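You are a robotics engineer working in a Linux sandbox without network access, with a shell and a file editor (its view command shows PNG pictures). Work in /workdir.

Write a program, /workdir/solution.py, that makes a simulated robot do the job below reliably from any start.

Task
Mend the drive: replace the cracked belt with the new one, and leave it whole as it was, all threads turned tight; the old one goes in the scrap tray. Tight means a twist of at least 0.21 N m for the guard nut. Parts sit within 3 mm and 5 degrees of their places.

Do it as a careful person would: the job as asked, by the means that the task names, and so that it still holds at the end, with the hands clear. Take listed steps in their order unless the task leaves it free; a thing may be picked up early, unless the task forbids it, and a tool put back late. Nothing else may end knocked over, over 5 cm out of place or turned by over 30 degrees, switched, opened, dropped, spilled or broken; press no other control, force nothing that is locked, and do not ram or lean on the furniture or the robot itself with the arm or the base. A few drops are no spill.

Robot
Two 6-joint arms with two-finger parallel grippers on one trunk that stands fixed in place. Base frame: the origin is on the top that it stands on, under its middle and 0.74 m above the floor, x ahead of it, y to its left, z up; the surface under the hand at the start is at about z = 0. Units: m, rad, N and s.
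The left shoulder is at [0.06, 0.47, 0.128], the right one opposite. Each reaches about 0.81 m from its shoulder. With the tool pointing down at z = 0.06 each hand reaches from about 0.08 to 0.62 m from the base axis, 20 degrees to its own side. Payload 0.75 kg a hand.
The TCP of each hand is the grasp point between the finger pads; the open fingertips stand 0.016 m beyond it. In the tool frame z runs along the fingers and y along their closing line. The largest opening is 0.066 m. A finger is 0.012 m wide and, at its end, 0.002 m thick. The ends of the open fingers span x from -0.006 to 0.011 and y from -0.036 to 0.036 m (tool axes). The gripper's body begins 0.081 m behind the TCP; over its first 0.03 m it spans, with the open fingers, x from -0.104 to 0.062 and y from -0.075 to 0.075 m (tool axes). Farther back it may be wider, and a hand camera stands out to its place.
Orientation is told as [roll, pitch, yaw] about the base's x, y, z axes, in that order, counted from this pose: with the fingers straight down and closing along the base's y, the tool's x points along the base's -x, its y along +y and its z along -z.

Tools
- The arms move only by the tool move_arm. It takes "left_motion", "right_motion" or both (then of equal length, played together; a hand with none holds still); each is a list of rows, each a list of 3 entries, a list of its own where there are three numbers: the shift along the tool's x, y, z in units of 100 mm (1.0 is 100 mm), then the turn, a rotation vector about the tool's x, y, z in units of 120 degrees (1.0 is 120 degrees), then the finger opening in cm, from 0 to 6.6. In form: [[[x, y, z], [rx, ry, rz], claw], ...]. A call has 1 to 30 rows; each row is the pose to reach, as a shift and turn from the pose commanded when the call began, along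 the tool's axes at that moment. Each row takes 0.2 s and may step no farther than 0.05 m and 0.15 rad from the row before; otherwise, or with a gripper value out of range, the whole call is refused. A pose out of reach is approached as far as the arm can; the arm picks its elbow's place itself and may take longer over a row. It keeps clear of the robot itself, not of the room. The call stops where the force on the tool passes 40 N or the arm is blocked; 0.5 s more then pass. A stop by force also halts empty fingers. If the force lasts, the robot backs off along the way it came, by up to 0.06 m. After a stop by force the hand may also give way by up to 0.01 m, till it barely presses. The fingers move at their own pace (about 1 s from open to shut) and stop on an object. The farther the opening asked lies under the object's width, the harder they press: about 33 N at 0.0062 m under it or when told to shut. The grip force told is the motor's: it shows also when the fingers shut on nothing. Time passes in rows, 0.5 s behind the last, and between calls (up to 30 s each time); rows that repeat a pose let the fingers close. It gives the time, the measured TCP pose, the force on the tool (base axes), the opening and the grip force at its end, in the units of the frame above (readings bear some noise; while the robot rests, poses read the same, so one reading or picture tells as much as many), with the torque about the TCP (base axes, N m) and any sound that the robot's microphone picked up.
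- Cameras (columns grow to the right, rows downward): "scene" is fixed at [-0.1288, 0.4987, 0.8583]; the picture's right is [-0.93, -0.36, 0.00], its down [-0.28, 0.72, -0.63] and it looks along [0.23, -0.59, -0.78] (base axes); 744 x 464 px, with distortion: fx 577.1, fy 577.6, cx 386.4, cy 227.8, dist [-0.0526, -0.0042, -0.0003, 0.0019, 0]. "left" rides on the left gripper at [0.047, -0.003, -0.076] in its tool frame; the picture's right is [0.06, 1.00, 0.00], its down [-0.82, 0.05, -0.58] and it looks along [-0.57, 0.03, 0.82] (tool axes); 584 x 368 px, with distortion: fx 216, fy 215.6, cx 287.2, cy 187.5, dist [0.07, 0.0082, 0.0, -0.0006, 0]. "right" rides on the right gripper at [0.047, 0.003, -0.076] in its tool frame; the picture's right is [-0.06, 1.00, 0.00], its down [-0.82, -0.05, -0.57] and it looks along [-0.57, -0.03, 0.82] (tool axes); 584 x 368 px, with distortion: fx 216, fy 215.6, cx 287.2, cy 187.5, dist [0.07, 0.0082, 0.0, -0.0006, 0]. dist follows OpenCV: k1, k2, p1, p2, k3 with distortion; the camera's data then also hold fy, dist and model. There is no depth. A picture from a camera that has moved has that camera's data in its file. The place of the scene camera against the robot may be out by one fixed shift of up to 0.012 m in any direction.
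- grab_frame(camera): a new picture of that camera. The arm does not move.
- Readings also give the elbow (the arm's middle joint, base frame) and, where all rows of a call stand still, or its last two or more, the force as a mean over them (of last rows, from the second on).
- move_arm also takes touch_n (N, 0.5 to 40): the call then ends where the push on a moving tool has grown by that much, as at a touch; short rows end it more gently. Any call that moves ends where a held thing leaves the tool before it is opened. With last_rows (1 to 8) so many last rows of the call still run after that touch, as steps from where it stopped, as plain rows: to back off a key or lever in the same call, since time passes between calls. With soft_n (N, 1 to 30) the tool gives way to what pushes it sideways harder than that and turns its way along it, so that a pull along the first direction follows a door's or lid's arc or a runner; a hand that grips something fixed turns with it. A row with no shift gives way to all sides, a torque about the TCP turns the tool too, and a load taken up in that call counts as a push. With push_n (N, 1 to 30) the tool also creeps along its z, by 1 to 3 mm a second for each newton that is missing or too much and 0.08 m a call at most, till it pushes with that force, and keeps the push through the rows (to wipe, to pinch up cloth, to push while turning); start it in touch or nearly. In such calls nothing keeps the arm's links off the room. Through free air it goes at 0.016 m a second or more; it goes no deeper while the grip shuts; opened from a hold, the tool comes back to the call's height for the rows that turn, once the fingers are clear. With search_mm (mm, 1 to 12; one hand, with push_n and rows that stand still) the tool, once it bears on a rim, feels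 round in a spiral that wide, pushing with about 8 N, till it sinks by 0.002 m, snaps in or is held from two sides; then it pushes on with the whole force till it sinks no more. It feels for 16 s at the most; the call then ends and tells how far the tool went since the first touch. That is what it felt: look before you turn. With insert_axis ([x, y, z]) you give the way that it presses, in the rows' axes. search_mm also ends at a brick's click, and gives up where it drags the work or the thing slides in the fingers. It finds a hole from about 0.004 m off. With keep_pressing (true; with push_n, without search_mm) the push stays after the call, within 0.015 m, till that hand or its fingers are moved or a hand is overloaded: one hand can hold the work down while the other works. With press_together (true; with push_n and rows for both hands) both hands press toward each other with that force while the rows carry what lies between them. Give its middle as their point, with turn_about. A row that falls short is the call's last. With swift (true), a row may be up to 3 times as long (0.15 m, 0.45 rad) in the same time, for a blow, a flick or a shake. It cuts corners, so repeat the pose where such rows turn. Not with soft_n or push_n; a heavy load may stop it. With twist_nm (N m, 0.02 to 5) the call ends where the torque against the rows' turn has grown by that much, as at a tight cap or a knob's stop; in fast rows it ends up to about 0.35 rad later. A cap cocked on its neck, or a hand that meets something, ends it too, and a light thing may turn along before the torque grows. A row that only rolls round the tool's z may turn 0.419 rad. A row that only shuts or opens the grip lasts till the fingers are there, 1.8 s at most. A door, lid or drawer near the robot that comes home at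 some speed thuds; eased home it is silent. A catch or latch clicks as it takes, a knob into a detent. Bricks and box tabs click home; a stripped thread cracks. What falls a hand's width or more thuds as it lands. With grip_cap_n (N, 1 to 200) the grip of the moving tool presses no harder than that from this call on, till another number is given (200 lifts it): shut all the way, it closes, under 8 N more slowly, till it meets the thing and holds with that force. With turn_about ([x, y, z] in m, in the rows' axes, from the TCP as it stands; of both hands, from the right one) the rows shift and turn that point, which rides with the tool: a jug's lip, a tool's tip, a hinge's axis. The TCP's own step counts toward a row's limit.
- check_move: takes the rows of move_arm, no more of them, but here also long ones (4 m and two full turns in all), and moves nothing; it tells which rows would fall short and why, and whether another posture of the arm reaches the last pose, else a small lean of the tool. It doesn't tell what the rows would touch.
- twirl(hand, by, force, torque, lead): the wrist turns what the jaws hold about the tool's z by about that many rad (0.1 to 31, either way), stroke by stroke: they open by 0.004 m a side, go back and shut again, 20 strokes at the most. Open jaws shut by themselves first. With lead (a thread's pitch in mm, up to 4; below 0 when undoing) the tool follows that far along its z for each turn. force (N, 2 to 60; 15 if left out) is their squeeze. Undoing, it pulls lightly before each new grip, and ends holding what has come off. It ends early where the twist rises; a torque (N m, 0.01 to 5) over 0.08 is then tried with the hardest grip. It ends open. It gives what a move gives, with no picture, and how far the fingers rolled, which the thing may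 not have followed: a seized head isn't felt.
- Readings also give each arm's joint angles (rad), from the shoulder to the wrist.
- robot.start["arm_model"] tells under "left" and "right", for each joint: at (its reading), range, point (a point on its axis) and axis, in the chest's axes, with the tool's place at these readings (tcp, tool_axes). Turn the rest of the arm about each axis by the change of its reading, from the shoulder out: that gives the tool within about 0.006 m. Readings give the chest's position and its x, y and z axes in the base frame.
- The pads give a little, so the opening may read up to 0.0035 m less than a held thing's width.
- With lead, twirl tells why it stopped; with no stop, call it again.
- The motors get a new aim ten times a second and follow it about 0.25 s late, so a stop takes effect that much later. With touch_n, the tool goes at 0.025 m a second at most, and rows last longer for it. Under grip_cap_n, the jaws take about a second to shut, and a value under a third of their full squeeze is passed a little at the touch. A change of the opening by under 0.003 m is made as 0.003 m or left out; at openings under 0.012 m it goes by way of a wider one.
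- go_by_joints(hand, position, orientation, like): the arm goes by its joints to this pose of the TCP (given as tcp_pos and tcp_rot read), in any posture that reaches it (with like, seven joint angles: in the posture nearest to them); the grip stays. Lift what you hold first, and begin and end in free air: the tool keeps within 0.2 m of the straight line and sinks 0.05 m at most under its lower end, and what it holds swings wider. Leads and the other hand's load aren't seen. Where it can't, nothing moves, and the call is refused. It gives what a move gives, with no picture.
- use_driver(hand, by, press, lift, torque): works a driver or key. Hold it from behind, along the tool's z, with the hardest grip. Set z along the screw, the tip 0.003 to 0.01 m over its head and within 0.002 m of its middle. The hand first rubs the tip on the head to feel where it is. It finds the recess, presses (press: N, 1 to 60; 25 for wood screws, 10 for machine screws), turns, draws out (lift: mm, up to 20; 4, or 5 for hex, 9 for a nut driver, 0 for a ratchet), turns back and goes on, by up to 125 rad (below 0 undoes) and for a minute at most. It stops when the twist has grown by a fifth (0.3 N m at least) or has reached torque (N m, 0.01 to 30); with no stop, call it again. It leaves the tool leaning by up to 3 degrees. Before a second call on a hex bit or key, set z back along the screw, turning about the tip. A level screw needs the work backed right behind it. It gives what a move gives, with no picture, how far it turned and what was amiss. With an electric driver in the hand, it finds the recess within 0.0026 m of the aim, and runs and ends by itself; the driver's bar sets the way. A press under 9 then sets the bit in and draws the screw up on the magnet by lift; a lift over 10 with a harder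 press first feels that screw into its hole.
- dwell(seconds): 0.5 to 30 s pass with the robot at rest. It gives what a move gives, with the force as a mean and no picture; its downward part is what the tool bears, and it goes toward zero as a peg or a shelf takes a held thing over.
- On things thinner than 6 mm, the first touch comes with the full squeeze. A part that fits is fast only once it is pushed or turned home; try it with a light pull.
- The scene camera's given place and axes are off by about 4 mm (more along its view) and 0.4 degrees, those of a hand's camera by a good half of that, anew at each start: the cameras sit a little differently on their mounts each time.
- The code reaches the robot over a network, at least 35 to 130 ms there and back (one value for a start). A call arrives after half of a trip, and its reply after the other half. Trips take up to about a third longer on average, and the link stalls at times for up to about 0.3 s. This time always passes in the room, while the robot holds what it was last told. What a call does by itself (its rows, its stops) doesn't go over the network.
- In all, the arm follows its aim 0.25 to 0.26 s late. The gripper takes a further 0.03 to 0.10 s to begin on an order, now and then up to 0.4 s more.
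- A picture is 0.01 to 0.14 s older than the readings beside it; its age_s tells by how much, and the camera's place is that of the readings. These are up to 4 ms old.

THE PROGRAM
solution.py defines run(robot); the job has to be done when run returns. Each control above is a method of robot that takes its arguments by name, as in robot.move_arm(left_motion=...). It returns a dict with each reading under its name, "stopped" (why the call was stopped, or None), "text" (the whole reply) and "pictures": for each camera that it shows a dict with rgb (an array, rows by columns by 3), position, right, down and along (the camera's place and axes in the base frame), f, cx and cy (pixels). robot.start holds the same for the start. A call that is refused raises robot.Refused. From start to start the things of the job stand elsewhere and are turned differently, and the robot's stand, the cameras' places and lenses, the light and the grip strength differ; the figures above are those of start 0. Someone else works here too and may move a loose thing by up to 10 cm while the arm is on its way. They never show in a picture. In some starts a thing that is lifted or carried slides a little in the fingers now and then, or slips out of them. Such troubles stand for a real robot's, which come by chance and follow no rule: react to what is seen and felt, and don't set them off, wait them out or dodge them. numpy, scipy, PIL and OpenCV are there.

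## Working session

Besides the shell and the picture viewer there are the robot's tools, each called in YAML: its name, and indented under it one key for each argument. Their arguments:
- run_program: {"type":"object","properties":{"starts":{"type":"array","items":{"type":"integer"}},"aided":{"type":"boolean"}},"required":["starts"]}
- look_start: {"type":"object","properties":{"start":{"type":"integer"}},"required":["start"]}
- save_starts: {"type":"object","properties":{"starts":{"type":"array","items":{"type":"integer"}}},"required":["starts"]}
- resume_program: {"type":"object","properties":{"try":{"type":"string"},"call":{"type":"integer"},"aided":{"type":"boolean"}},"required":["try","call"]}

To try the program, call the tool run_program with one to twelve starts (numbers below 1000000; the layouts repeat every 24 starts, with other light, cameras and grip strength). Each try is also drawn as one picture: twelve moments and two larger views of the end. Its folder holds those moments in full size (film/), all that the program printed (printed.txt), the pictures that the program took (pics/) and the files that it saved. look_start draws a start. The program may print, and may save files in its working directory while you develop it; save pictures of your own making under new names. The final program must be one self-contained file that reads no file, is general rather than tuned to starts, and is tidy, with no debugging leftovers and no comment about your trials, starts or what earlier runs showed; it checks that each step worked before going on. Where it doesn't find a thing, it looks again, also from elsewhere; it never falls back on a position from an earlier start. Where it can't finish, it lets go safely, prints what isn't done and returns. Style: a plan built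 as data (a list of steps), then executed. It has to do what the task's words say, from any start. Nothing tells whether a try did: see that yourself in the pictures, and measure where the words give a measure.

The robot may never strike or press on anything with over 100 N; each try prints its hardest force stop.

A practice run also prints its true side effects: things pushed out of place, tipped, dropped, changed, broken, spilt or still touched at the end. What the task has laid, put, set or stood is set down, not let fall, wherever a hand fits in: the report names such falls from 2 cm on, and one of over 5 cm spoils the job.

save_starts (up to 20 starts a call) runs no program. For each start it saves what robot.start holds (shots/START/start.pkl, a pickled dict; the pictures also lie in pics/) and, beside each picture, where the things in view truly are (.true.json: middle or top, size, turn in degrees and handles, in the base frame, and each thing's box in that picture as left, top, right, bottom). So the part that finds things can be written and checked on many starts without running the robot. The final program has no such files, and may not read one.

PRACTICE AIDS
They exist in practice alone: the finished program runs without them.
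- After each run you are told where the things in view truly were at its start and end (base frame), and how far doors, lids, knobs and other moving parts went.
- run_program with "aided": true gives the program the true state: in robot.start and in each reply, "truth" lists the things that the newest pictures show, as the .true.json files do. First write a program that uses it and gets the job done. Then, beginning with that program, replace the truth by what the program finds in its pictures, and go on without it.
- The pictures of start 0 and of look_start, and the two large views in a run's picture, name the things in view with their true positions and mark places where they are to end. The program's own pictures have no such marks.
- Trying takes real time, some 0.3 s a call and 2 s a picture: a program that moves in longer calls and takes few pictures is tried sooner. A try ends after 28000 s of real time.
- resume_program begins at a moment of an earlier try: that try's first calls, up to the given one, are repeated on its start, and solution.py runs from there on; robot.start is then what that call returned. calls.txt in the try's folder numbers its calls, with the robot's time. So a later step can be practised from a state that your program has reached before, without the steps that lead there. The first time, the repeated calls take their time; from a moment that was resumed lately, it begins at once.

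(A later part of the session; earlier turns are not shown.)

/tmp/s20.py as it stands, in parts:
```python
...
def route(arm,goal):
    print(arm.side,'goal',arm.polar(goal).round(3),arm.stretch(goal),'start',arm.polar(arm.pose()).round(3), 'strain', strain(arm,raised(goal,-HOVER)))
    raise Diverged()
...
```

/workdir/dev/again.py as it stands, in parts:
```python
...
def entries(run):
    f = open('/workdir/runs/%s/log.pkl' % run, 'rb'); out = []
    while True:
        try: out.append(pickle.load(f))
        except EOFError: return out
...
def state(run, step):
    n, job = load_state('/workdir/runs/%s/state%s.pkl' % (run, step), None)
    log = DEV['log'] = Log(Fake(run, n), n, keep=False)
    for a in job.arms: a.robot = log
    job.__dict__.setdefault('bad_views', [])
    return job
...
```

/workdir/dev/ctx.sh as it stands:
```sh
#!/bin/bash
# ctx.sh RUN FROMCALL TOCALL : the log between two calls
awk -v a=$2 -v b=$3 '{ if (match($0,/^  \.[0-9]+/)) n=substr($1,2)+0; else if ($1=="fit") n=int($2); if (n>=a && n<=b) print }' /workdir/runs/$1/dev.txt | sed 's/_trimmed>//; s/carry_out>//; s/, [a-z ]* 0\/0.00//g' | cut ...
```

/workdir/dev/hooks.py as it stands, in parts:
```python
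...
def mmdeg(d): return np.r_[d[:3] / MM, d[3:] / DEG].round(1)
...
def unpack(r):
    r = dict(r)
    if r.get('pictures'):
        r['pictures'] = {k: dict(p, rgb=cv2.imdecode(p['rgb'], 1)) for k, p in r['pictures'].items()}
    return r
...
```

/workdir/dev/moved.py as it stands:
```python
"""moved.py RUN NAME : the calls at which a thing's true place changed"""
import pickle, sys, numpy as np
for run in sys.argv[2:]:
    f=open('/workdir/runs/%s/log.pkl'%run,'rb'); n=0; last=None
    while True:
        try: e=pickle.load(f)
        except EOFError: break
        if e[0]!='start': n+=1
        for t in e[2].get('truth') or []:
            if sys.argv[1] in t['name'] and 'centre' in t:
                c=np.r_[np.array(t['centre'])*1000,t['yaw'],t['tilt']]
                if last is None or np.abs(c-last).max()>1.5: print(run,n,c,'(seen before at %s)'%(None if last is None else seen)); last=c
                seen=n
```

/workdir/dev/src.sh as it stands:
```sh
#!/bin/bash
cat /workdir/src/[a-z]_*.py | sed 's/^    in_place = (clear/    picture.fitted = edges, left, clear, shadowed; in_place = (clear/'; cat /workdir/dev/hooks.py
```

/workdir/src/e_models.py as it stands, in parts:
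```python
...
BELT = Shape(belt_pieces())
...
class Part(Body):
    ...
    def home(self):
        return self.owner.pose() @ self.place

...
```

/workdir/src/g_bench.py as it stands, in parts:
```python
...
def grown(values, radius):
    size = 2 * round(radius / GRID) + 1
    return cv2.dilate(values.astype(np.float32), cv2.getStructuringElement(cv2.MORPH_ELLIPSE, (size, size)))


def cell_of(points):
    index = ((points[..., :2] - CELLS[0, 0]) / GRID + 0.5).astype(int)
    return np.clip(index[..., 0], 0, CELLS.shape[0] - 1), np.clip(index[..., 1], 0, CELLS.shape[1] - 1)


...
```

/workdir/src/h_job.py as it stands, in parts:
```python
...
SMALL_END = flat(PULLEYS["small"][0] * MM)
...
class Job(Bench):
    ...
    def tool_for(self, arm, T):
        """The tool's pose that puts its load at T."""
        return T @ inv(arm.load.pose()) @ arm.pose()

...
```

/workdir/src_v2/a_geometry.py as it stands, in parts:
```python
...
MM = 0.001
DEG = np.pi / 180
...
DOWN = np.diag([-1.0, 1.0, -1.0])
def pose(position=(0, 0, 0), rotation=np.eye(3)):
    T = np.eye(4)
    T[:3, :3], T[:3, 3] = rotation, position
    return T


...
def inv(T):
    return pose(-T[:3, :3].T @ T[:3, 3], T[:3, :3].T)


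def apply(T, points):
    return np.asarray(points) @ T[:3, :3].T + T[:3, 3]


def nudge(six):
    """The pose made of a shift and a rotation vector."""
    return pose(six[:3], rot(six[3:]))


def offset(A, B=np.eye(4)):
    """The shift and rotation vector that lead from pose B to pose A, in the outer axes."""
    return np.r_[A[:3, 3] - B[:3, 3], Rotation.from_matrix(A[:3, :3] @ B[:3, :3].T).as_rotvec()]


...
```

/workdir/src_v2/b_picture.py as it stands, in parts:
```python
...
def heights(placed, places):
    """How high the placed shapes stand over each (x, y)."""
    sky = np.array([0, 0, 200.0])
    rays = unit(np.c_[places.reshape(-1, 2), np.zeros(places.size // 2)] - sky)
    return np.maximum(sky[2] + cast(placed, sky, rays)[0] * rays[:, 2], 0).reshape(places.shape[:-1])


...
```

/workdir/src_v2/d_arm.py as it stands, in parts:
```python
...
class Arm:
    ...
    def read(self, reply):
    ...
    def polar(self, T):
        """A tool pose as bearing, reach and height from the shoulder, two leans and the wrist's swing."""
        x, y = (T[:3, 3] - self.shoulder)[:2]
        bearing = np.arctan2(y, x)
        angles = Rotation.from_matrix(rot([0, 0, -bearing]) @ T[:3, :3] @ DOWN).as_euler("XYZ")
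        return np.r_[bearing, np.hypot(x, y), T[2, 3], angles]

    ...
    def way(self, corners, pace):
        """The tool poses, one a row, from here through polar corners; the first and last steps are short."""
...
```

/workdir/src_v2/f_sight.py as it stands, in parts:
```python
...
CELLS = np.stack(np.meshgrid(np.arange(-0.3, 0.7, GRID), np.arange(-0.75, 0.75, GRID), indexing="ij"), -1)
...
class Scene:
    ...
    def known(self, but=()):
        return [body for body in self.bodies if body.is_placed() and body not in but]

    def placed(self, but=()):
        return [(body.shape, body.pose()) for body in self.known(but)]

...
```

```bash
cd /workdir; ls runs/023_start21 | head -40; ls runs/023_start21/pics | sed -n 1,200p | tr '\n' ' ' | cut -c1-1500; cat dev/again.py; cat dev/hooks.py
```

```text
calls.txt
dev.txt
film
film.png
fit0234_1.jpg
fit0234_2.jpg
fit0234_3.jpg
fit0234_4.jpg
fit0234_5.jpg
fit0234_6.jpg
fit0362_1.jpg
fit0369_1.jpg
log.pkl
pics
printed.txt
solution.py
state00.pkl
state01.pkl
state01t.pkl
state02.pkl
state02t.pkl
state03.pkl
state03t.pkl
state04.pkl
state05.pkl
state05t.pkl
state06.pkl
state06t.pkl
state07.pkl
state07t.pkl
state08.pkl
state08t.pkl
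state09.pkl
state09t.pkl
state10.pkl
state10t.pkl
state11.pkl
state11t.pkl
state12.pkl
state12t.pkl
000_left.json 000_left.png 000_right.json 000_right.png 000_scene.json 000_scene.png 002_left.json 002_left.png 005_left.json 005_left.png 007_right.json 007_right.png 010_right.json 010_right.png 012_left.json 012_left.png 015_right.json 015_right.png 018_right.json 018_right.png 022_right.json 022_right.png 026_left.json 026_left.png 029_left.json 029_left.png 033_left.json 033_left.png 038_left.json 038_left.png 041_left.json 041_left.png 043_left.json 043_left.png 047_right.json 047_right.png 050_right.json 050_right.png 052_right.json 052_right.png 055_right.json 055_right.png 058_right.json 058_right.png 083_right.json 083_right.png 091_right.json 091_right.png 093_right.json 093_right.png 103_right.json 103_right.png 106_right.json 106_right.png 111_right.json 111_right.png 132_right.json 132_right.png 145_right.json 145_right.png 148_right.json 148_right.png 158_right.json 158_right.png 161_right.json 161_right.png 164_right.json 164_right.png 167_right.json 167_right.png 169_right.json 169_right.png 180_right.json 180_right.png 182_right.json 182_right.png 184_right.json 184_right.png 188_right.json 188_right.png 191_right.json 191_right.png 193_right.json 193_right.png 203_right.json 203_right.png 205_right.json 205_right.png 211_right.json 211_right.png 215_right.json 215_right.png 217_right.json 217_right.png 227_right.json 227_right.png 232_left.json 232_left.png 240_left.json 240_left.png 243_left.json 243_left.png 246_left.json 246_left.png 247_left.json 247_le
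"""Replay a run's log through the present sources: again.py RUN [STEP [STOP]]"""
import sys, glob, pickle, os
src = os.popen('/workdir/dev/src.sh').read()
exec(compile(src, 'src', 'exec'))
def entries(run):
    f = open('/workdir/runs/%s/log.pkl' % run, 'rb'); out = []
    while True:
        try: out.append(pickle.load(f))
        except EOFError: return out
class Diverged(Exception): pass
class Fake:
    class Refused(Exception): pass
    def __init__(s, run, call=None):
        s.log = entries(run); s.first = s.log[0][1]; s.k = 0 if call is None else call - s.first; s.start = unpack(s.log[s.k][2])
    def next(s, n):
        s.k += 1
        if s.k >= len(s.log) or s.log[s.k][0] != n: raise Diverged('%s at %d' % (n, s.k + s.first))
        return unpack(s.log[s.k][2])
    def move_arm(s, **kw): return s.next('move_arm')
    def grab_frame(s, **kw): return s.next('grab_frame')
    def dwell(s, **kw): return s.next('dwell')
def state(run, step):
    n, job = load_state('/workdir/runs/%s/state%s.pkl' % (run, step), None)
    log = DEV['log'] = Log(Fake(run, n), n, keep=False)
    for a in job.arms: a.robot = log
    job.__dict__.setdefault('bad_views', [])
    return job
if __name__ == '__main__':
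    os.makedirs('/tmp/again', exist_ok=True); os.chdir('/tmp/again')
    for f in glob.glob('*.jpg'): os.remove(f)
    DEV['overlay'] = 'all'
    job = state(sys.argv[1], sys.argv[2]); step = int(sys.argv[2][:2])
    try: carry_out(DEV['log'], job, PLAN[step:int(sys.argv[3]) if len(sys.argv) > 3 else step + 1])
    except Diverged as e: print('diverged', e)


# ================================================================ development only
import pickle, time, os, sys, traceback
np.set_printoptions(suppress=True, linewidth=200)
DEV = {'out': None, 'log': None, 'job': None, 'overlay': 'bad'}
def say(*a): print(*a, file=DEV['out'] or sys.stdout, flush=True)
def mmdeg(d): return np.r_[d[:3] / MM, d[3:] / DEG].round(1)
def pack(r):
    r = dict(r)
    if r.get('pictures'):
        r['pictures'] = {k: dict(p, rgb=cv2.imencode('.png', np.asarray(p['rgb']), [cv2.IMWRITE_PNG_COMPRESSION, 1])[1]) for k, p in r['pictures'].items()}
    return r
def unpack(r):
    r = dict(r)
    if r.get('pictures'):
        r['pictures'] = {k: dict(p, rgb=cv2.imdecode(p['rgb'], 1)) for k, p in r['pictures'].items()}
    return r
class Log:
    def __init__(s, robot, n=0, keep=True):
        s.r = robot; s.start = robot.start; s.Refused = robot.Refused; s.n = n; s.truth = robot.start.get('truth') or []
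        s.clock = robot.start.get('clock', 0); s.file = open('log.pkl', 'wb') if keep else None
        s.write(('start', n, robot.start))
    def write(s, e):
        if s.file: pickle.dump((e[0], e[1], pack(e[2])), s.file); s.file.flush()
    def __getattr__(s, n):
        if n.startswith('__') or n == 'r': raise AttributeError(n)
        f = getattr(s.r, n)
        def g(**kw):
            r = f(**kw); s.n += 1; s.write((n, kw, r)); s.clock = r.get('clock', s.clock)
            if r.get('truth'): s.truth = r['truth']
            if n != 'grab_frame':
                side = 'left' if 'left_motion' in kw or kw.get('hand') == 'left' else 'right'
                extra = [l for l in r['text'].split('\n') if l and not l.startswith(('left_', 'right_', 'clock', 'chest', 'left j', 'right j', 'stops so far'))]
                who = [f.name for f in traceback.extract_stack() if f.name not in ('g', 'send', 'follow', 'move', 'feel', 'go', 'rise', 'attempt', 'wrapped', 'pass_along')][-2:]
                say('  .%d %.0fs %s %s rows %d' % (s.n, s.clock, '>'.join(who), side[0], len(kw.get(side + '_motion', []))), (np.array(r[side + '_tcp_pos']) * 1000).round(1), 'F', r[side + '_wrist_force'], 'Tz', r[side + '_torque'][2],
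                    'gap %.1f' % (r[side + '_finger_gap'] * 1000), ('!! ' + ' | '.join(extra)) if extra else '')
            return r
        return g
def overlay(p, z=2):
    im = cv2.resize(p.rgb, None, fx=z, fy=z, interpolation=cv2.INTER_CUBIC)
    if hasattr(p, 'fitted'):
        e, s, ok, sh = p.fitted
        for k, u in enumerate(e.pixels):
            col = (0, 255, 255) if ok[k] > .3 and abs(s[k]) < 1.5 else (255, 255, 0) if sh[k] else (0, 0, 255) if ok[k] < .3 else (255, 0, 255)
            cv2.circle(im, tuple((((u + .5) * z - .5) * 16).round().astype(int)), 12, col, -1, cv2.LINE_AA, 4)
    return im
def _kind(name):
    for k in ('guard nut', 'belt guard', 'flange', 'new belt', 'cracked belt', 'scrap tray'):
        if k.split()[-1] == name.split()[-1] and (k.split()[-1] != 'belt' or k == name): return k
def truth_miss(body):
    k = _kind(body.name)
    if not k or not body.is_placed(): return ''
    T = body.pose(); c = apply(T, body.shape.middle)
    ts = [t for t in DEV['log'].truth if k in t['name'] and 'centre' in t]
    if not ts: return ''
    t = min(ts, key=lambda t: length(np.array(t['centre']) - c))
    return ' err%s %.1f tilt %s/%.1f' % (((c - t['centre']) * 1000).round(1), wrap(heading(T) / DEG - t['yaw'], 180) if getattr(body, 'span', 1) else 0, t['tilt'], tilt(T) / DEG)
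_fit = fit
def fit(belief, camera, picture, bodies, wanted, rough=()):
    r = _fit(belief, camera, picture, bodies, wanted, rough)
    picture.count = getattr(picture, 'count', 0) + 1
    bad = any(size > 15 and share < GOOD_SHARE for size, share in r[2].values())
    say('    fit %d.%d %s%s' % (DEV['log'].n, picture.count, camera.side[0], ' rough' if rough else ''), ', '.join('%s %d/%.2f' % (b.name, *v) for b, v in r[2].items()), 'BAD' if bad else '')
    if DEV['overlay'] == 'all' or bad and DEV['overlay'] == 'bad': cv2.imwrite('fit%04d_%d.jpg' % (DEV['log'].n, picture.count), overlay(picture)[..., ::-1])
    return r
_look = Job.look
def _looked(self, arm, *parts, **kw):
    before = arm.pose(); r = _look(self, arm, *parts, **kw)
    say('    look %.2f' % r, 'arm', mmdeg(offset(arm.pose(), before)), '|'.join(p.name + truth_miss(p) + (' off%s' % mmdeg(p.off_home()) if getattr(p, 'owner', None) and p.is_placed() and p.owner.is_placed() and length(p.off_home()[:2]) < .03 else '') for p in parts))
    return r
Job.look = _looked
_trim = Arm.trim
def _trimmed(self, goal, *a, **kw):
    e = mmdeg(offset(self.pose(), goal)); r = _trim(self, goal, *a, **kw)
    say('    trim', r, e, '->', mmdeg(offset(self.pose(), goal))); return r
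Arm.trim = _trimmed
class _P(pickle.Pickler):
    def persistent_id(s, o):
        if isinstance(o, Log): return 'ROBOT'
        if isinstance(o, (type, Shape)):
            for k, v in globals().items():
                if v is o and (isinstance(o, Shape) or getattr(o, '__module__', '') == __name__): return k
            for k, v in FLANGES.items():
                if v is o: return 'FLANGES ' + k
class _U(pickle.Unpickler):
    def persistent_load(s, k): return s.robot if k == 'ROBOT' else FLANGES[k[8:]] if k.startswith('FLANGES ') else globals()[k]
def dump_state(o, path):
    with open(path, 'wb') as f: _P(f, 2).dump(o)
def load_state(path, robot=None):
    u = _U(open(path, 'rb')); u.robot = robot; return u.load()
def _step(k, title, action):
    def wrapped(job, *a):
        log = DEV['log']; t0 = time.process_time(); DEV['step'] = k
        say('== %02d %s (call %d, %.0f s)' % (k, title, log.n, log.clock))
        if log.file and not os.path.exists('state%02d.pkl' % k): dump_state((log.n, job), 'state%02d.pkl' % k)
        try: action(job, *a)
        except Trouble as e:
            say('!! TROUBLE', title, e); raise
        say('   cpu %.1f' % (time.process_time() - t0))
    return wrapped
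PLAN = [(s[0], _step(k, s[0], s[1]), *s[2:]) for k, s in enumerate(PLAN)]
_recover = Job.recover
def _recovered(self):
    say('== recover (call %d)' % DEV['log'].n)
    try: _recover(self)
    except Trouble as e:
        say('!! TROUBLE recover', e); raise
Job.recover = _recovered
_take = Job.take
def _taken(self, *a):
    r = _take(self, *a); name = 'state%02dt.pkl' % DEV['step']
    if DEV['log'].file and not os.path.exists(name):
        dump_state((DEV['log'].n, self), name); say('== %02dt taken (call %d)' % (DEV['step'], DEV['log'].n))
    return r
Job.take = _taken
def run(robot, keep=True):
    if keep: DEV['out'] = open('dev.txt', 'w')
    DEV['log'] = log = Log(robot, keep=keep)
    try:
        if RESUME:
            log.n, job = load_state('/workdir/runs/%s/state%s.pkl' % RESUME, log)
        else:
            job = Job(log)
        DEV['job'] = job
        if 'main' in globals(): return main(job)
        carry_out(log, job, PLAN[int(RESUME[1][:2]) if RESUME else 0:STOP])
    except Exception:
        say(traceback.format_exc()); print(traceback.format_exc()[-700:])
    finally:
        say('== end (call %d, %.0f s)' % (log.n, log.clock))
```

```bash
cd /workdir; cat > /tmp/a21.py <<'E'
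import sys; sys.argv=['x']
exec(open('/workdir/dev/again.py').read().split("if __name__")[0])
job = state('023_start21','08t')
arm = job.arms[1]; belt = job.new_belt
print('grip in belt', mmdeg(offset(belt.grip @ pose(rotation=DOWN.T))))
print('belt', mmdeg(offset(belt.pose())), 'drive', mmdeg(offset(job.drive.pose())), 'wheels', mmdeg(offset(job.wheels.pose())))
for b in job.known(): print(b.name, mmdeg(offset(b.pose())))
def goal(x,y,z,pitch):
    off = nudge([x * MM, y * MM, z * MM, 0, pitch * DEG, 0])
    return job.tool_for(arm, belt.home() @ SMALL_END @ off @ inv(SMALL_END))
c = job.route(arm, goal(0,0,39,0))
print(c.round(3)); print(arm.polar(arm.pose()).round(3))
held = inv(arm.pose()) @ belt.pose()
solid = heights(job.placed([belt]), CELLS)
for T in arm.way(c, 35*MM):
    p = apply(T @ held, BELT.probes)
    print((T[:3,3]*1000).round(), 'clear', [round(1000*(p[:,2]-grown(solid, r)[cell_of(p)]).min()) for r in (0,.01,.02,.03)])
for n in (232,234):
    e = entries('023_start21')[n]
    print([t for t in e[2]['truth'] if 'belt' in t['name']])
    cv2.imwrite('/tmp/p%d.png'%n, unpack(e[2])['pictures']['right']['rgb'][...,::-1])
cv2.imwrite('/workdir/pics/m.png', np.hstack([cv2.imread('/tmp/p232.png'),cv2.imread('/tmp/p234.png')]))
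print(entries('023_start21')[233][2]['text'])
E
python3 /tmp/a21.py
```

```text
grip in belt [ -2.  -24.2  19.    0.7 -15.    5.1]
belt [290.2  48.9  32.1   0.9  -2.3  57.6] drive [183.4 -99.6   0.    0.    0.   90.4] wheels [183.4 -99.6   0.    0.    0.   90.4]
stand [0. 0. 0. 0. 0. 0.]
drive [183.4 -99.6   0.    0.    0.   90.4]
pulleys [183.4 -99.6   0.    0.    0.   90.4]
guard [ 306.9 -172.     0.     0.     0.    90. ]
first nut [ 220.3 -326.3    0.     0.     0.    41.8]
second nut [  44.5 -231.7    0.     0.     0.    93.8]
large flange [ 292.  -373.7    0.     0.     0.    22.5]
small flange [  68.1 -158.5    0.     0.     0.    88.5]
cracked belt [117.8 221.7   8.    0.    0.   90.4]
new belt [290.2  48.9  32.1   0.9  -2.3  57.6]
scrap tray [104.9 222.2   0.    0.    0.   90.5]
[[ 1.111  0.564  0.116 -0.002 -0.243 -0.002]
 [ 1.151  0.412  0.116  0.051 -0.208  0.539]
 [ 1.192  0.4    0.116  0.104 -0.174  0.498]
 [ 1.192  0.4    0.116  0.104 -0.174  0.498]]
[ 1.111  0.564  0.053 -0.002 -0.243 -0.002]
[310.  36.  69.] clear [0, -5, -5, -5]
[310.  36. 101.] clear [32, 27, 27, 27]
[303.  25. 116.] clear [42, 41, 41, 36]
[289.   5. 116.] clear [41, 41, 23, 18]
[276. -15. 116.] clear [41, 35, 18, 18]
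[263. -35. 116.] clear [41, 36, 18, 18]
[251. -56. 116.] clear [35, 18, 18, -29]
[238. -76. 116.] clear [18, 18, -12, -29]
[223. -95. 116.] clear [19, 19, 19, -28]
[208. -99. 116.] clear [39, 22, 22, -27]
[{'name': 'new belt', 'centre': [0.288, 0.048, 0.041], 'size': [0.162, 0.06, 0.015], 'yaw': 57.0, 'tilt': 5, 'foot_top_z': [0.028, 0.054]}, {'name': 'belt guard', 'centre': [0.303, -0.175, 0.02], 'size': [0.256, 0.082, 0.04], 'yaw': 90.0, 'tilt': 0, 'foot_top_z': [0.0, 0.04]}, {'name': 'cracked belt', 'centre': [0.118, 0.222, 0.016], 'size': [0.162, 0.06, 0.015], 'yaw': 90.0, 'tilt': 0, 'foot_top_z': [0.008, 0.023]}]
[{'name': 'new belt', 'centre': [0.178, -0.091, 0.134], 'size': [0.162, 0.06, 0.015], 'yaw': 84.0, 'tilt': 69, 'foot_top_z': [0.054, 0.213]}, {'name': 'belt guard', 'centre': [0.303, -0.175, 0.02], 'size': [0.256, 0.082, 0.04], 'yaw': 90.0, 'tilt': 0, 'foot_top_z': [0.0, 0.04]}, {'name': 'cracked belt', 'centre': [0.118, 0.222, 0.016], 'size': [0.162, 0.06, 0.015], 'yaw': 90.0, 'tilt': 0, 'foot_top_z': [0.008, 0.023]}]
clock: 497.9
left_tcp_pos: [0.3157, 0.466, 0.3066]
left_tcp_rot: [-0.038, -0.045, -0.026]
left_wrist_force: [-1.3, 0.0, -1.0]
left_torque: [0.0, -0.06, 0.0]
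left_finger_gap: 0.0201
left_gripper_force: 0.1
left_joint angles: [-0.016, -0.339, 0.0, 1.656, 0.04, 1.782, -0.033]
left_elbow: [0.0169, 0.4689, 0.4311]
right_tcp_pos: [0.2079, -0.1046, 0.139]
right_tcp_rot: [0.007, -0.235, 1.709]
right_wrist_force: [2.1, 9.8, 6.0]
right_torque: [0.57, -0.19, -0.1]
right_finger_gap: 0.0022
right_gripper_force: 33.5
right_joint angles: [1.117, 0.037, 0.0, 1.848, 0.155, 1.072, -0.654]
right_elbow: [0.0909, -0.407, 0.426]
right joints allow a turn about the tool's z of: [3.665, -2.269]
chest position: [-0.0001, -0.0002, 0.128]
chest axes: [[1.0, 0.0, 0.0], [0.0, 1.0, 0.0], [0.0, 0.0, 1.0]]
```

View /workdir/pics/m.png

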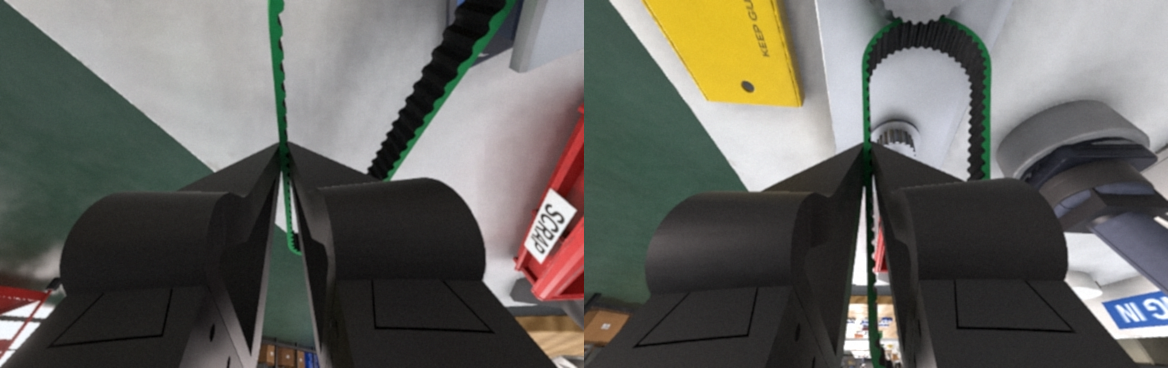

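```bash
cd /workdir; grep -n "^==\|TROUBLE" runs/023_start23/dev.txt | tail -22; python3 dev/moved.py "new belt" 023_start21
```

```text
264:== 07 put the cracked belt in the scrap tray (call 190, 439 s)
282:== 07t taken (call 203)
299:== 08 fit the new belt (call 215, 482 s)
313:== 08t taken (call 224)
352:== 09 press on the large flange (call 255, 544 s)
371:== 09t taken (call 269)
402:== 10 press on the small flange (call 293, 600 s)
415:== 10t taken (call 301)
443:== 11 put on the guard (call 322, 641 s)
456:== 11t taken (call 330)
480:== 12 screw the first nut tight (call 347, 679 s)
493:== 12t taken (call 355)
547:!! TROUBLE screw the first nut tight the first nut is not tight
548:== recover (call 400)
553:== 12 screw the first nut tight (call 404, 777 s)
584:!! TROUBLE screw the first nut tight the first nut is not tight
585:== recover (call 430)
589:== 12 screw the first nut tight (call 433, 828 s)
619:== 13 screw the second nut tight (call 457, 868 s)
637:== 13t taken (call 470)
699:== 14 take the hands away (call 519, 994 s)
703:== end (call 521, 1002 s)
023_start21 0 [287.  50.   8.  58.   0.] (seen before at None)
023_start21 230 [288.  48.  38.  57.   3.] (seen before at 229)
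023_start21 231 [288.  48.  41.  57.   5.] (seen before at 230)
023_start21 233 [178. -90. 134.  84.  69.] (seen before at 232)
023_start21 235 [176. -92. 133.  83.  69.] (seen before at 234)
023_start21 238 [174. -96. 152.  82.  71.] (seen before at 237)
023_start21 239 [176. -94. 162.  82.  73.] (seen before at 238)
023_start21 240 [ 297. -478.   78.   16.   74.] (seen before at 239)
023_start21 241 [ 296. -477.   79.   19.   73.] (seen before at 240)
023_start21 242 [ 295. -476.   79.   22.   73.] (seen before at 241)
023_start21 243 [ 294. -477.  109.   31.   73.] (seen before at 242)
023_start21 244 [ 290. -499.   75.   30.   64.] (seen before at 243)
023_start21 246 [ 289. -501.  104.   40.   63.] (seen before at 245)
023_start21 247 [ 290. -501.   69.   31.   55.] (seen before at 246)
023_start21 249 [ 272. -507.   12.   47.    4.] (seen before at 248)
023_start21 250 [ 273. -508.   11.   49.    4.] (seen before at 249)
023_start21 252 [ 274. -507.    9.   49.    3.] (seen before at 251)
023_start21 257 [ 274. -507.    8.   48.    0.] (seen before at 256)
023_start21 266 [ 274. -507.   48.   48.    0.] (seen before at 265)
023_start21 268 [ 182. -102.   94.   90.    2.] (seen before at 267)
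023_start21 270 [180. -93.  89.  90.   8.] (seen before at 269)
023_start21 271 [180. -91.  91.  90.   8.] (seen before at 270)
023_start21 273 [180. -92.  87.  90.   7.] (seen before at 272)
023_start21 274 [180. -91.  85.  90.   7.] (seen before at 273)
023_start21 275 [180. -91.  81.  90.   7.] (seen before at 274)
023_start21 276 [181. -91.  79.  90.   7.] (seen before at 275)
023_start21 277 [180. -94.  76.  90.   8.] (seen before at 276)
023_start21 278 [179. -96.  76.  90.   8.] (seen before at 277)
023_start21 280 [180. -98.  76.  90.   7.] (seen before at 279)
023_start21 281 [ 180. -100.   76.   90.    7.] (seen before at 280)
023_start21 287 [ 180. -102.   71.   90.    3.] (seen before at 286)
023_start21 288 [ 181. -102.   68.   90.    2.] (seen before at 287)
023_start21 289 [ 181. -102.   65.   90.    2.] (seen before at 288)
023_start21 297 [ 180. -102.   64.   90.    0.] (seen before at 296)
```

```bash
cd /workdir; dev/ctx.sh 023_start23 362 457 210 | grep -v "    fit"
```

```text
  .362 710s insert>sink l rows 3 [118.9 -10.2 133.4] F [-0.2, -7.3, 5.4] Tz -0.03 gap 28.7 
  .363 711s insert>sink l rows 3 [119.  -10.2 133.4] F [0.1, -3.8, 3.3] Tz 0.03 gap 28.7 
  .364 712s insert>sink l rows 3 [119.1 -10.2 133.4] F [-0.1, -4.4, 7.7] Tz 0.01 gap 28.7 
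  .365 714s insert>sink l rows 3 [119.2 -10.3 133.4] F [0.0, -3.6, 11.7] Tz -0.01 gap 28.7 
    look 0.95 arm [-0.3 -0.   0.1 -0.1  0.  -0.1] first nut err[ 1.5  3.8 -0.8] 0.0 tilt 1/0.8 off[ -0.2   0.4   7.2  -1.3  -0.2 179.9]
  .367 715s screw_on>relax l rows 2 [119.2 -10.3 133.4] F [0.3, -3.4, 5.8] Tz 0.0 gap 28.7 
  .368 716s screw_on>relax l rows 2 [119.2 -10.3 133.4] F [-2.0, 1.7, 0.9] Tz 0.05 gap 28.7 
  .369 717s open_and_rise>set_claw l rows 1 [120.6  -8.9 132.6] F [-0.7, 6.1, -2.0] Tz 0.03 gap 44.7 
  .370 719s screw_on>open_and_rise l rows 7 [120.3  -8.9 164.4] F [0.0, 3.1, -4.1] Tz 0.01 gap 44.7 
  .371 722s reach_for>travel l rows 2 [119.8 -12.3 166.6] F [-1.1, 8.8, -2.5] Tz -0.01 gap 44.7 
    look 0.90 arm [ 0.   0.3  0.2  0.   0.1 -0.1] first nut err[ 1.6  4.3 -0.2] 0.0 tilt 0/0.3 off[ 0.1  0.2  6.8 -0.3  0.1  0. ]
  .373 724s screw_on>reach_for l rows 3 [119.2 -12.6 153.4] F [1.1, -1.7, 3.6] Tz -0.01 gap 44.7 
  .374 726s screw_on>reach_for l rows 6 [118.7 -12.5 132.4] F [0.9, -1.9, 1.8] Tz -0.03 gap 44.7 
    trim True [-0.  -1.  -1.6  0.3  0.1  0.1] -> [-0.  -1.  -1.6  0.3  0.1  0.1]
    look 0.95 arm [-0.6 -0.1 -0.1  0.1  0.  -0.1] first nut err[1.7 4.4 0.3] 0.0 tilt 0/0.6 off[ 0.3  0.2  7.3 -0.5  0.4  0. ]
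  .376 728s spin>roll l rows 8 [118.1 -12.1 128.4] F [0.3, -3.5, 3.3] Tz 0.02 gap 44.7 
  .377 733s spin>roll l rows 15 [118.8 -11.4 126.9] F [-0.3, -0.2, 3.7] Tz 0.05 gap 28.6 
  .378 737s spin>roll l rows 15 [118.5 -11.2 126.6] F [-0.3, 2.5, 0.0] Tz -0.01 gap 38.6 
  .379 740s spin>roll l rows 15 [119.  -11.6 125.4] F [-0.7, 1.9, 4.1] Tz 0.07 gap 28.7 
  .380 744s spin>roll l rows 15 [118.8 -11.9 124.2] F [-0.1, -3.9, 1.7] Tz 0.02 gap 38.7 
  .381 748s spin>roll l rows 15 [119.4 -11.5 122.2] F [-1.0, 1.4, 3.1] Tz -0.26 gap 27.1 !! stopped in row 14 (left hand): the torque grew by the amount asked; the commanded pose is now the measured one
  .382 749s spin>roll l rows 1 [119.2 -11.1 122.4] F [-0.4, -1.1, -0.2] Tz 0.01 gap 38.1 
  .383 752s spin>roll l rows 12 [119.2 -11.9 122.4] F [0.9, 0.3, 0.3] Tz -0.02 gap 45.1 
  .384 754s spin>roll l rows 25 [118.7 -11.5 122.4] F [1.7, -2.0, 1.8] Tz -0.17 gap 27.2 !! stopped in row 4 (left hand): the torque grew by the amount asked; the commanded pose is now the measured one
  .385 755s spin>roll l rows 1 [119.2 -11.6 122.4] F [0.4, -1.1, 1.5] Tz -0.09 gap 38.2 
  .386 757s tighten>roll l rows 5 [118.7 -11.8 122.4] F [-0.9, 2.3, -0.4] Tz 0.0 gap 38.2 
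  .387 758s twist>roll l rows 2 [118.7 -11.8 122.5] F [-0.8, -1.3, 0.3] Tz 0.02 gap 38.2 
  .388 759s twist>roll l rows 2 [118.9 -11.7 122.4] F [1.4, -1.2, 0.3] Tz -0.01 gap 38.2 
  .389 760s twist>roll l rows 2 [118.8 -11.7 122.4] F [-0.3, -0.3, 1.7] Tz 0.04 gap 38.2 
  .390 761s twist>roll l rows 2 [118.7 -11.7 122.4] F [0.0, 2.1, -0.5] Tz 0.06 gap 38.2 
  .391 762s tighten>set_claw l rows 1 [118.7 -11.3 122.2] F [0.9, 4.9, -0.2] Tz 0.07 gap 27.1 
  .392 763s twist>roll l rows 2 [118.7 -11.3 122.2] F [-0.5, 5.4, -0.3] Tz 0.06 gap 27.1 
  .393 764s twist>roll l rows 2 [118.7 -11.3 122.2] F [-1.2, 5.0, 0.5] Tz 0.06 gap 27.1 
  .394 765s twist>roll l rows 2 [118.7 -11.4 122.2] F [-0.9, 4.3, -0.6] Tz 0.04 gap 27.1 
  .395 766s twist>roll l rows 2 [118.7 -11.4 122.2] F [-0.8, 4.0, 0.1] Tz 0.07 gap 27.1 
  .396 767s tighten>roll l rows 2 [118.5 -11.3 122.4] F [-0.1, 1.5, -1.3] Tz -0.01 gap 38.1 
  .397 768s screw_on>roll l rows 1 [119.  -12.2 122.2] F [0.1, -3.4, 3.7] Tz 0.05 gap 45.1 
  .398 769s open_and_rise>set_claw l rows 1 [119.  -12.1 122.2] F [0.4, -4.3, 2.5] Tz 0.03 gap 45.1 
  .399 771s screw_on>open_and_rise l rows 7 [118.7 -11.4 153.9] F [-0.5, 1.6, -3.8] Tz -0.01 gap 45.1 
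    look 0.90 arm [ 0.5  0.1  0.  -0.1 -0.1  0.2] first nut err[ 1.8  4.3 -0.7] 0.0 tilt 0/0.3 off[ 0.2  0.1  3.3  0.   0.3 -0. ]
!! TROUBLE screw the first nut tight the first nut is not tight
== recover (call 400)
  .401 773s recover>set_claw l rows 1 [118.7 -11.7 155.1] F [0.5, -2.1, -0.6] Tz -0.02 gap 55.1 
  .402 775s _recovered>recover l rows 9 [118.6 -12.9 187.3] F [-0.9, 4.2, -3.5] Tz -0.01 gap 55.1 
  .403 776s recover>relax r rows 2 [ 294.9 -482.   302.9] F [-2.0, 0.3, -2.6] Tz -0.06 gap 20.2 
  .404 777s recover>set_claw r rows 1 [ 295.  -482.3  303.1] F [-2.7, 0.4, -2.7] Tz 0.01 gap 30.2 
== 12 screw the first nut tight (call 404, 777 s)
  .405 780s reach_for>travel l rows 3 [118.8  -9.8 171.7] F [1.5, -8.8, 1.7] Tz -0.01 gap 45.1 
    look 0.91 arm [ 0.   0.4 -0.2 -0.1 -0.   0.1] first nut err[ 1.9  4.3 -0.7] 0.0 tilt 0/0.4 off[ 0.2  0.   3.3 -0.   0.4 -0. ]
  .407 782s screw_on>reach_for l rows 5 [118.3 -10.  156.5] F [0.2, 0.3, 1.8] Tz 0.0 gap 45.1 
  .408 784s screw_on>reach_for l rows 6 [118.6 -10.9 133.5] F [-0.2, -2.7, 3.1] Tz -0.01 gap 45.1 
  .409 785s trim l rows 2 [119.3 -11.3 129.7] F [-0.8, 2.0, -0.1] Tz -0.04 gap 45.1 
    trim True [-0.   0.6  2.6 -0.4 -0.  -0.1] -> [ 0.7  0.2 -1.2  0.2 -0.1 -0.1]
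    look 0.97 arm [-0.1  0.1 -0.1  0.1 -0.   0.2] first nut err[ 1.9  4.5 -0.4] 0.0 tilt 0/0.5 off[ 0.3  0.   3.6 -0.1  0.5 -0. ]
  .411 788s spin>roll l rows 8 [119.1 -11.  128.3] F [0.1, 1.9, 1.2] Tz 0.0 gap 45.1 
  .412 794s spin>roll l rows 25 [118.6 -10.9 126.4] F [-0.6, 3.8, 2.1] Tz 0.01 gap 28.9 
  .413 798s spin>roll l rows 15 [118.  -11.7 126.3] F [0.1, -2.1, 1.4] Tz 0.02 gap 37.8 
  .414 804s spin>roll l rows 25 [118.9 -11.8 125. ] F [-0.3, 0.4, 1.5] Tz 0.04 gap 28.6 
  .415 805s spin>roll l rows 1 [117.9 -11.9 124.9] F [-0.6, -0.5, -0.4] Tz 0.01 gap 38.6 
  .416 807s tighten>roll l rows 10 [118.  -11.8 124.7] F [-0.2, 0.8, -0.1] Tz 0.0 gap 38.6 
  .417 808s twist>roll l rows 2 [118.5 -11.7 124.5] F [0.1, 1.9, -0.2] Tz 0.01 gap 38.6 
  .418 809s twist>roll l rows 2 [118.2 -11.  124.3] F [-0.8, 6.5, -0.7] Tz -0.03 gap 38.6 
  .419 810s twist>roll l rows 2 [118.2 -11.5 124.3] F [0.7, -0.2, 0.4] Tz -0.02 gap 38.6 
  .420 812s twist>roll l rows 2 [118.2 -12.  124.4] F [0.5, -2.8, 1.6] Tz -0.01 gap 38.6 
  .421 812s tighten>set_claw l rows 1 [119.3 -11.6 124.2] F [0.1, 0.8, 1.9] Tz 0.02 gap 28.8 
  .422 814s twist>roll l rows 2 [119.3 -11.6 124.2] F [0.5, -3.5, 7.7] Tz 0.03 gap 28.8 
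  .423 815s twist>roll l rows 2 [119.2 -11.6 124.2] F [0.9, -3.6, 4.6] Tz 0.02 gap 28.8 
  .424 816s twist>roll l rows 2 [119.2 -11.6 124.2] F [-0.8, 0.9, 1.0] Tz 0.04 gap 28.8 
  .425 817s twist>roll l rows 2 [119.2 -11.6 124.2] F [0.5, -0.9, 5.5] Tz 0.04 gap 28.8 
  .426 818s tighten>roll l rows 2 [118.5 -11.  124.3] F [0.4, 5.5, -2.5] Tz -0.01 gap 37.8 
  .427 820s screw_on>roll l rows 1 [118.5 -11.1 124.2] F [0.8, -1.1, 0.5] Tz -0.01 gap 44.8 
  .428 820s open_and_rise>set_claw l rows 1 [118.4 -11.1 124. ] F [-0.3, -0.6, 1.2] Tz 0.05 gap 44.8 
  .429 822s screw_on>open_and_rise l rows 7 [118.5 -12.9 160.6] F [-0.4, 1.9, -3.2] Tz -0.01 gap 44.8 
    look 0.91 arm [-0.   0.1  0.3 -0.   0.   0. ] first nut err[ 1.9  4.2 -1.3] 0.0 tilt 0/0.2 off[ 0.1  0.   0.7 -0.1  0.2  0. ]
!! TROUBLE screw the first nut tight the first nut is not tight
== recover (call 430)
  .431 824s recover>set_claw l rows 1 [118.3 -13.  162.2] F [0.3, -2.8, -1.0] Tz 0.0 gap 54.8 
  .432 826s _recovered>recover l rows 9 [118.  -12.4 192.2] F [-0.2, 4.9, -3.4] Tz 0.02 gap 54.8 
  .433 828s recover>set_claw r rows 1 [ 295.2 -482.4  303.3] F [-1.2, -0.2, -0.6] Tz -0.01 gap 40.2 
== 12 screw the first nut tight (call 433, 828 s)
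  .434 830s reach_for>travel l rows 3 [119.  -12.5 172. ] F [1.1, -10.1, 2.7] Tz 0.0 gap 44.8 
    look 0.91 arm [ 0.1  0.5 -0.4 -0.  -0.   0.1] first nut err[ 1.9  4.2 -1.2] 0.0 tilt 0/0.3 off[ 0.1  0.   0.8 -0.2  0.2 -0. ]
  .436 833s screw_on>reach_for l rows 5 [119.3 -11.9 156.1] F [0.4, -2.2, 2.0] Tz -0.03 gap 44.8 
  .437 835s screw_on>reach_for l rows 7 [118.9 -11.8 132. ] F [-0.7, -1.6, 2.2] Tz 0.02 gap 44.8 
  .438 836s trim l rows 2 [118.7 -12.3 129.6] F [0.4, -1.5, 2.5] Tz 0.01 gap 44.8 
    trim True [ 0.4  0.1  3.5 -0.3 -0.   0. ] -> [ 0.2 -0.4  1.1 -0.3 -0.   0. ]
    look 0.97 arm [-0.1 -0.3  0.1  0.  -0.   0.1] first nut err[ 1.9  4.4 -0.7] 0.0 tilt 0/0.6 off[ 0.3 -0.   1.3 -0.3  0.5  0. ]
  .440 839s spin>roll l rows 8 [117.1 -12.2 126.1] F [0.6, -0.8, 0.1] Tz 0.01 gap 44.8 
  .441 844s spin>roll l rows 25 [119.2 -12.1 124.7] F [-0.5, 3.4, 0.7] Tz 0.0 gap 28.7 
  .442 848s spin>roll l rows 15 [118.  -12.3 124.1] F [-0.3, 0.9, 0.9] Tz 0.02 gap 38.7 
  .443 853s spin>roll l rows 25 [118.8 -11.1 123.6] F [0.8, -1.0, -0.4] Tz -0.15 gap 28.6 !! stopped in row 18 (left hand): the torque grew by the amount asked; the commanded pose is now the measured one
  .444 854s spin>roll l rows 1 [119.  -10.6 123.7] F [-0.5, 4.1, -1.6] Tz -0.01 gap 38.6 
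  .445 855s tighten>roll l rows 4 [119.  -10.9 123.8] F [0.4, -2.6, 1.2] Tz -0.02 gap 38.6 
  .446 856s twist>roll l rows 2 [118.8 -10.9 123.7] F [-0.9, 1.0, -1.0] Tz 0.02 gap 38.6 
  .447 857s twist>roll l rows 2 [118.5 -11.  123.8] F [-0.7, 1.3, -1.1] Tz 0.03 gap 38.6 
  .448 858s twist>roll l rows 2 [118.9 -11.3 123.9] F [0.5, -1.4, 1.4] Tz -0.03 gap 38.6 
  .449 859s twist>roll l rows 2 [118.8 -11.2 123.8] F [0.4, -3.2, 1.8] Tz 0.01 gap 38.6 
  .450 860s tighten>set_claw l rows 1 [118.5 -11.3 123.7] F [0.2, -1.0, 0.1] Tz -0.03 gap 28.8 
  .451 862s twist>roll l rows 2 [118.5 -11.3 123.7] F [-1.4, 0.5, -0.6] Tz 0.26 gap 28.8 
  .452 862s twist>roll l rows 2 [118.5 -11.3 123.7] F [-1.7, 0.7, 0.8] Tz 0.33 gap 28.8 
  .453 864s tighten>roll l rows 2 [118.7 -10.9 123.7] F [-0.7, 2.1, -1.1] Tz 0.01 gap 37.8 
  .454 865s screw_on>roll l rows 1 [118.6 -10.9 123.8] F [-0.9, 3.7, -1.9] Tz 0.0 gap 44.8 
  .455 866s open_and_rise>set_claw l rows 1 [118.6 -10.9 124. ] F [0.1, 4.2, -1.0] Tz -0.01 gap 44.8 
  .456 868s screw_on>open_and_rise l rows 7 [118.4 -10.8 154. ] F [-0.1, 0.6, -3.4] Tz 0.02 gap 44.8 
    look 1.00 arm [ 0.1  0.   0.1 -0.   0.   0.1] first nut err[ 1.8  4.3 -0.8] 0.0 tilt 0/0.3 off[ 0.2  0.  -0.8 -0.2  0.2  0. ]
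   cpu 2.9
== 13 screw the second nut tight (call 457, 868 s)
```

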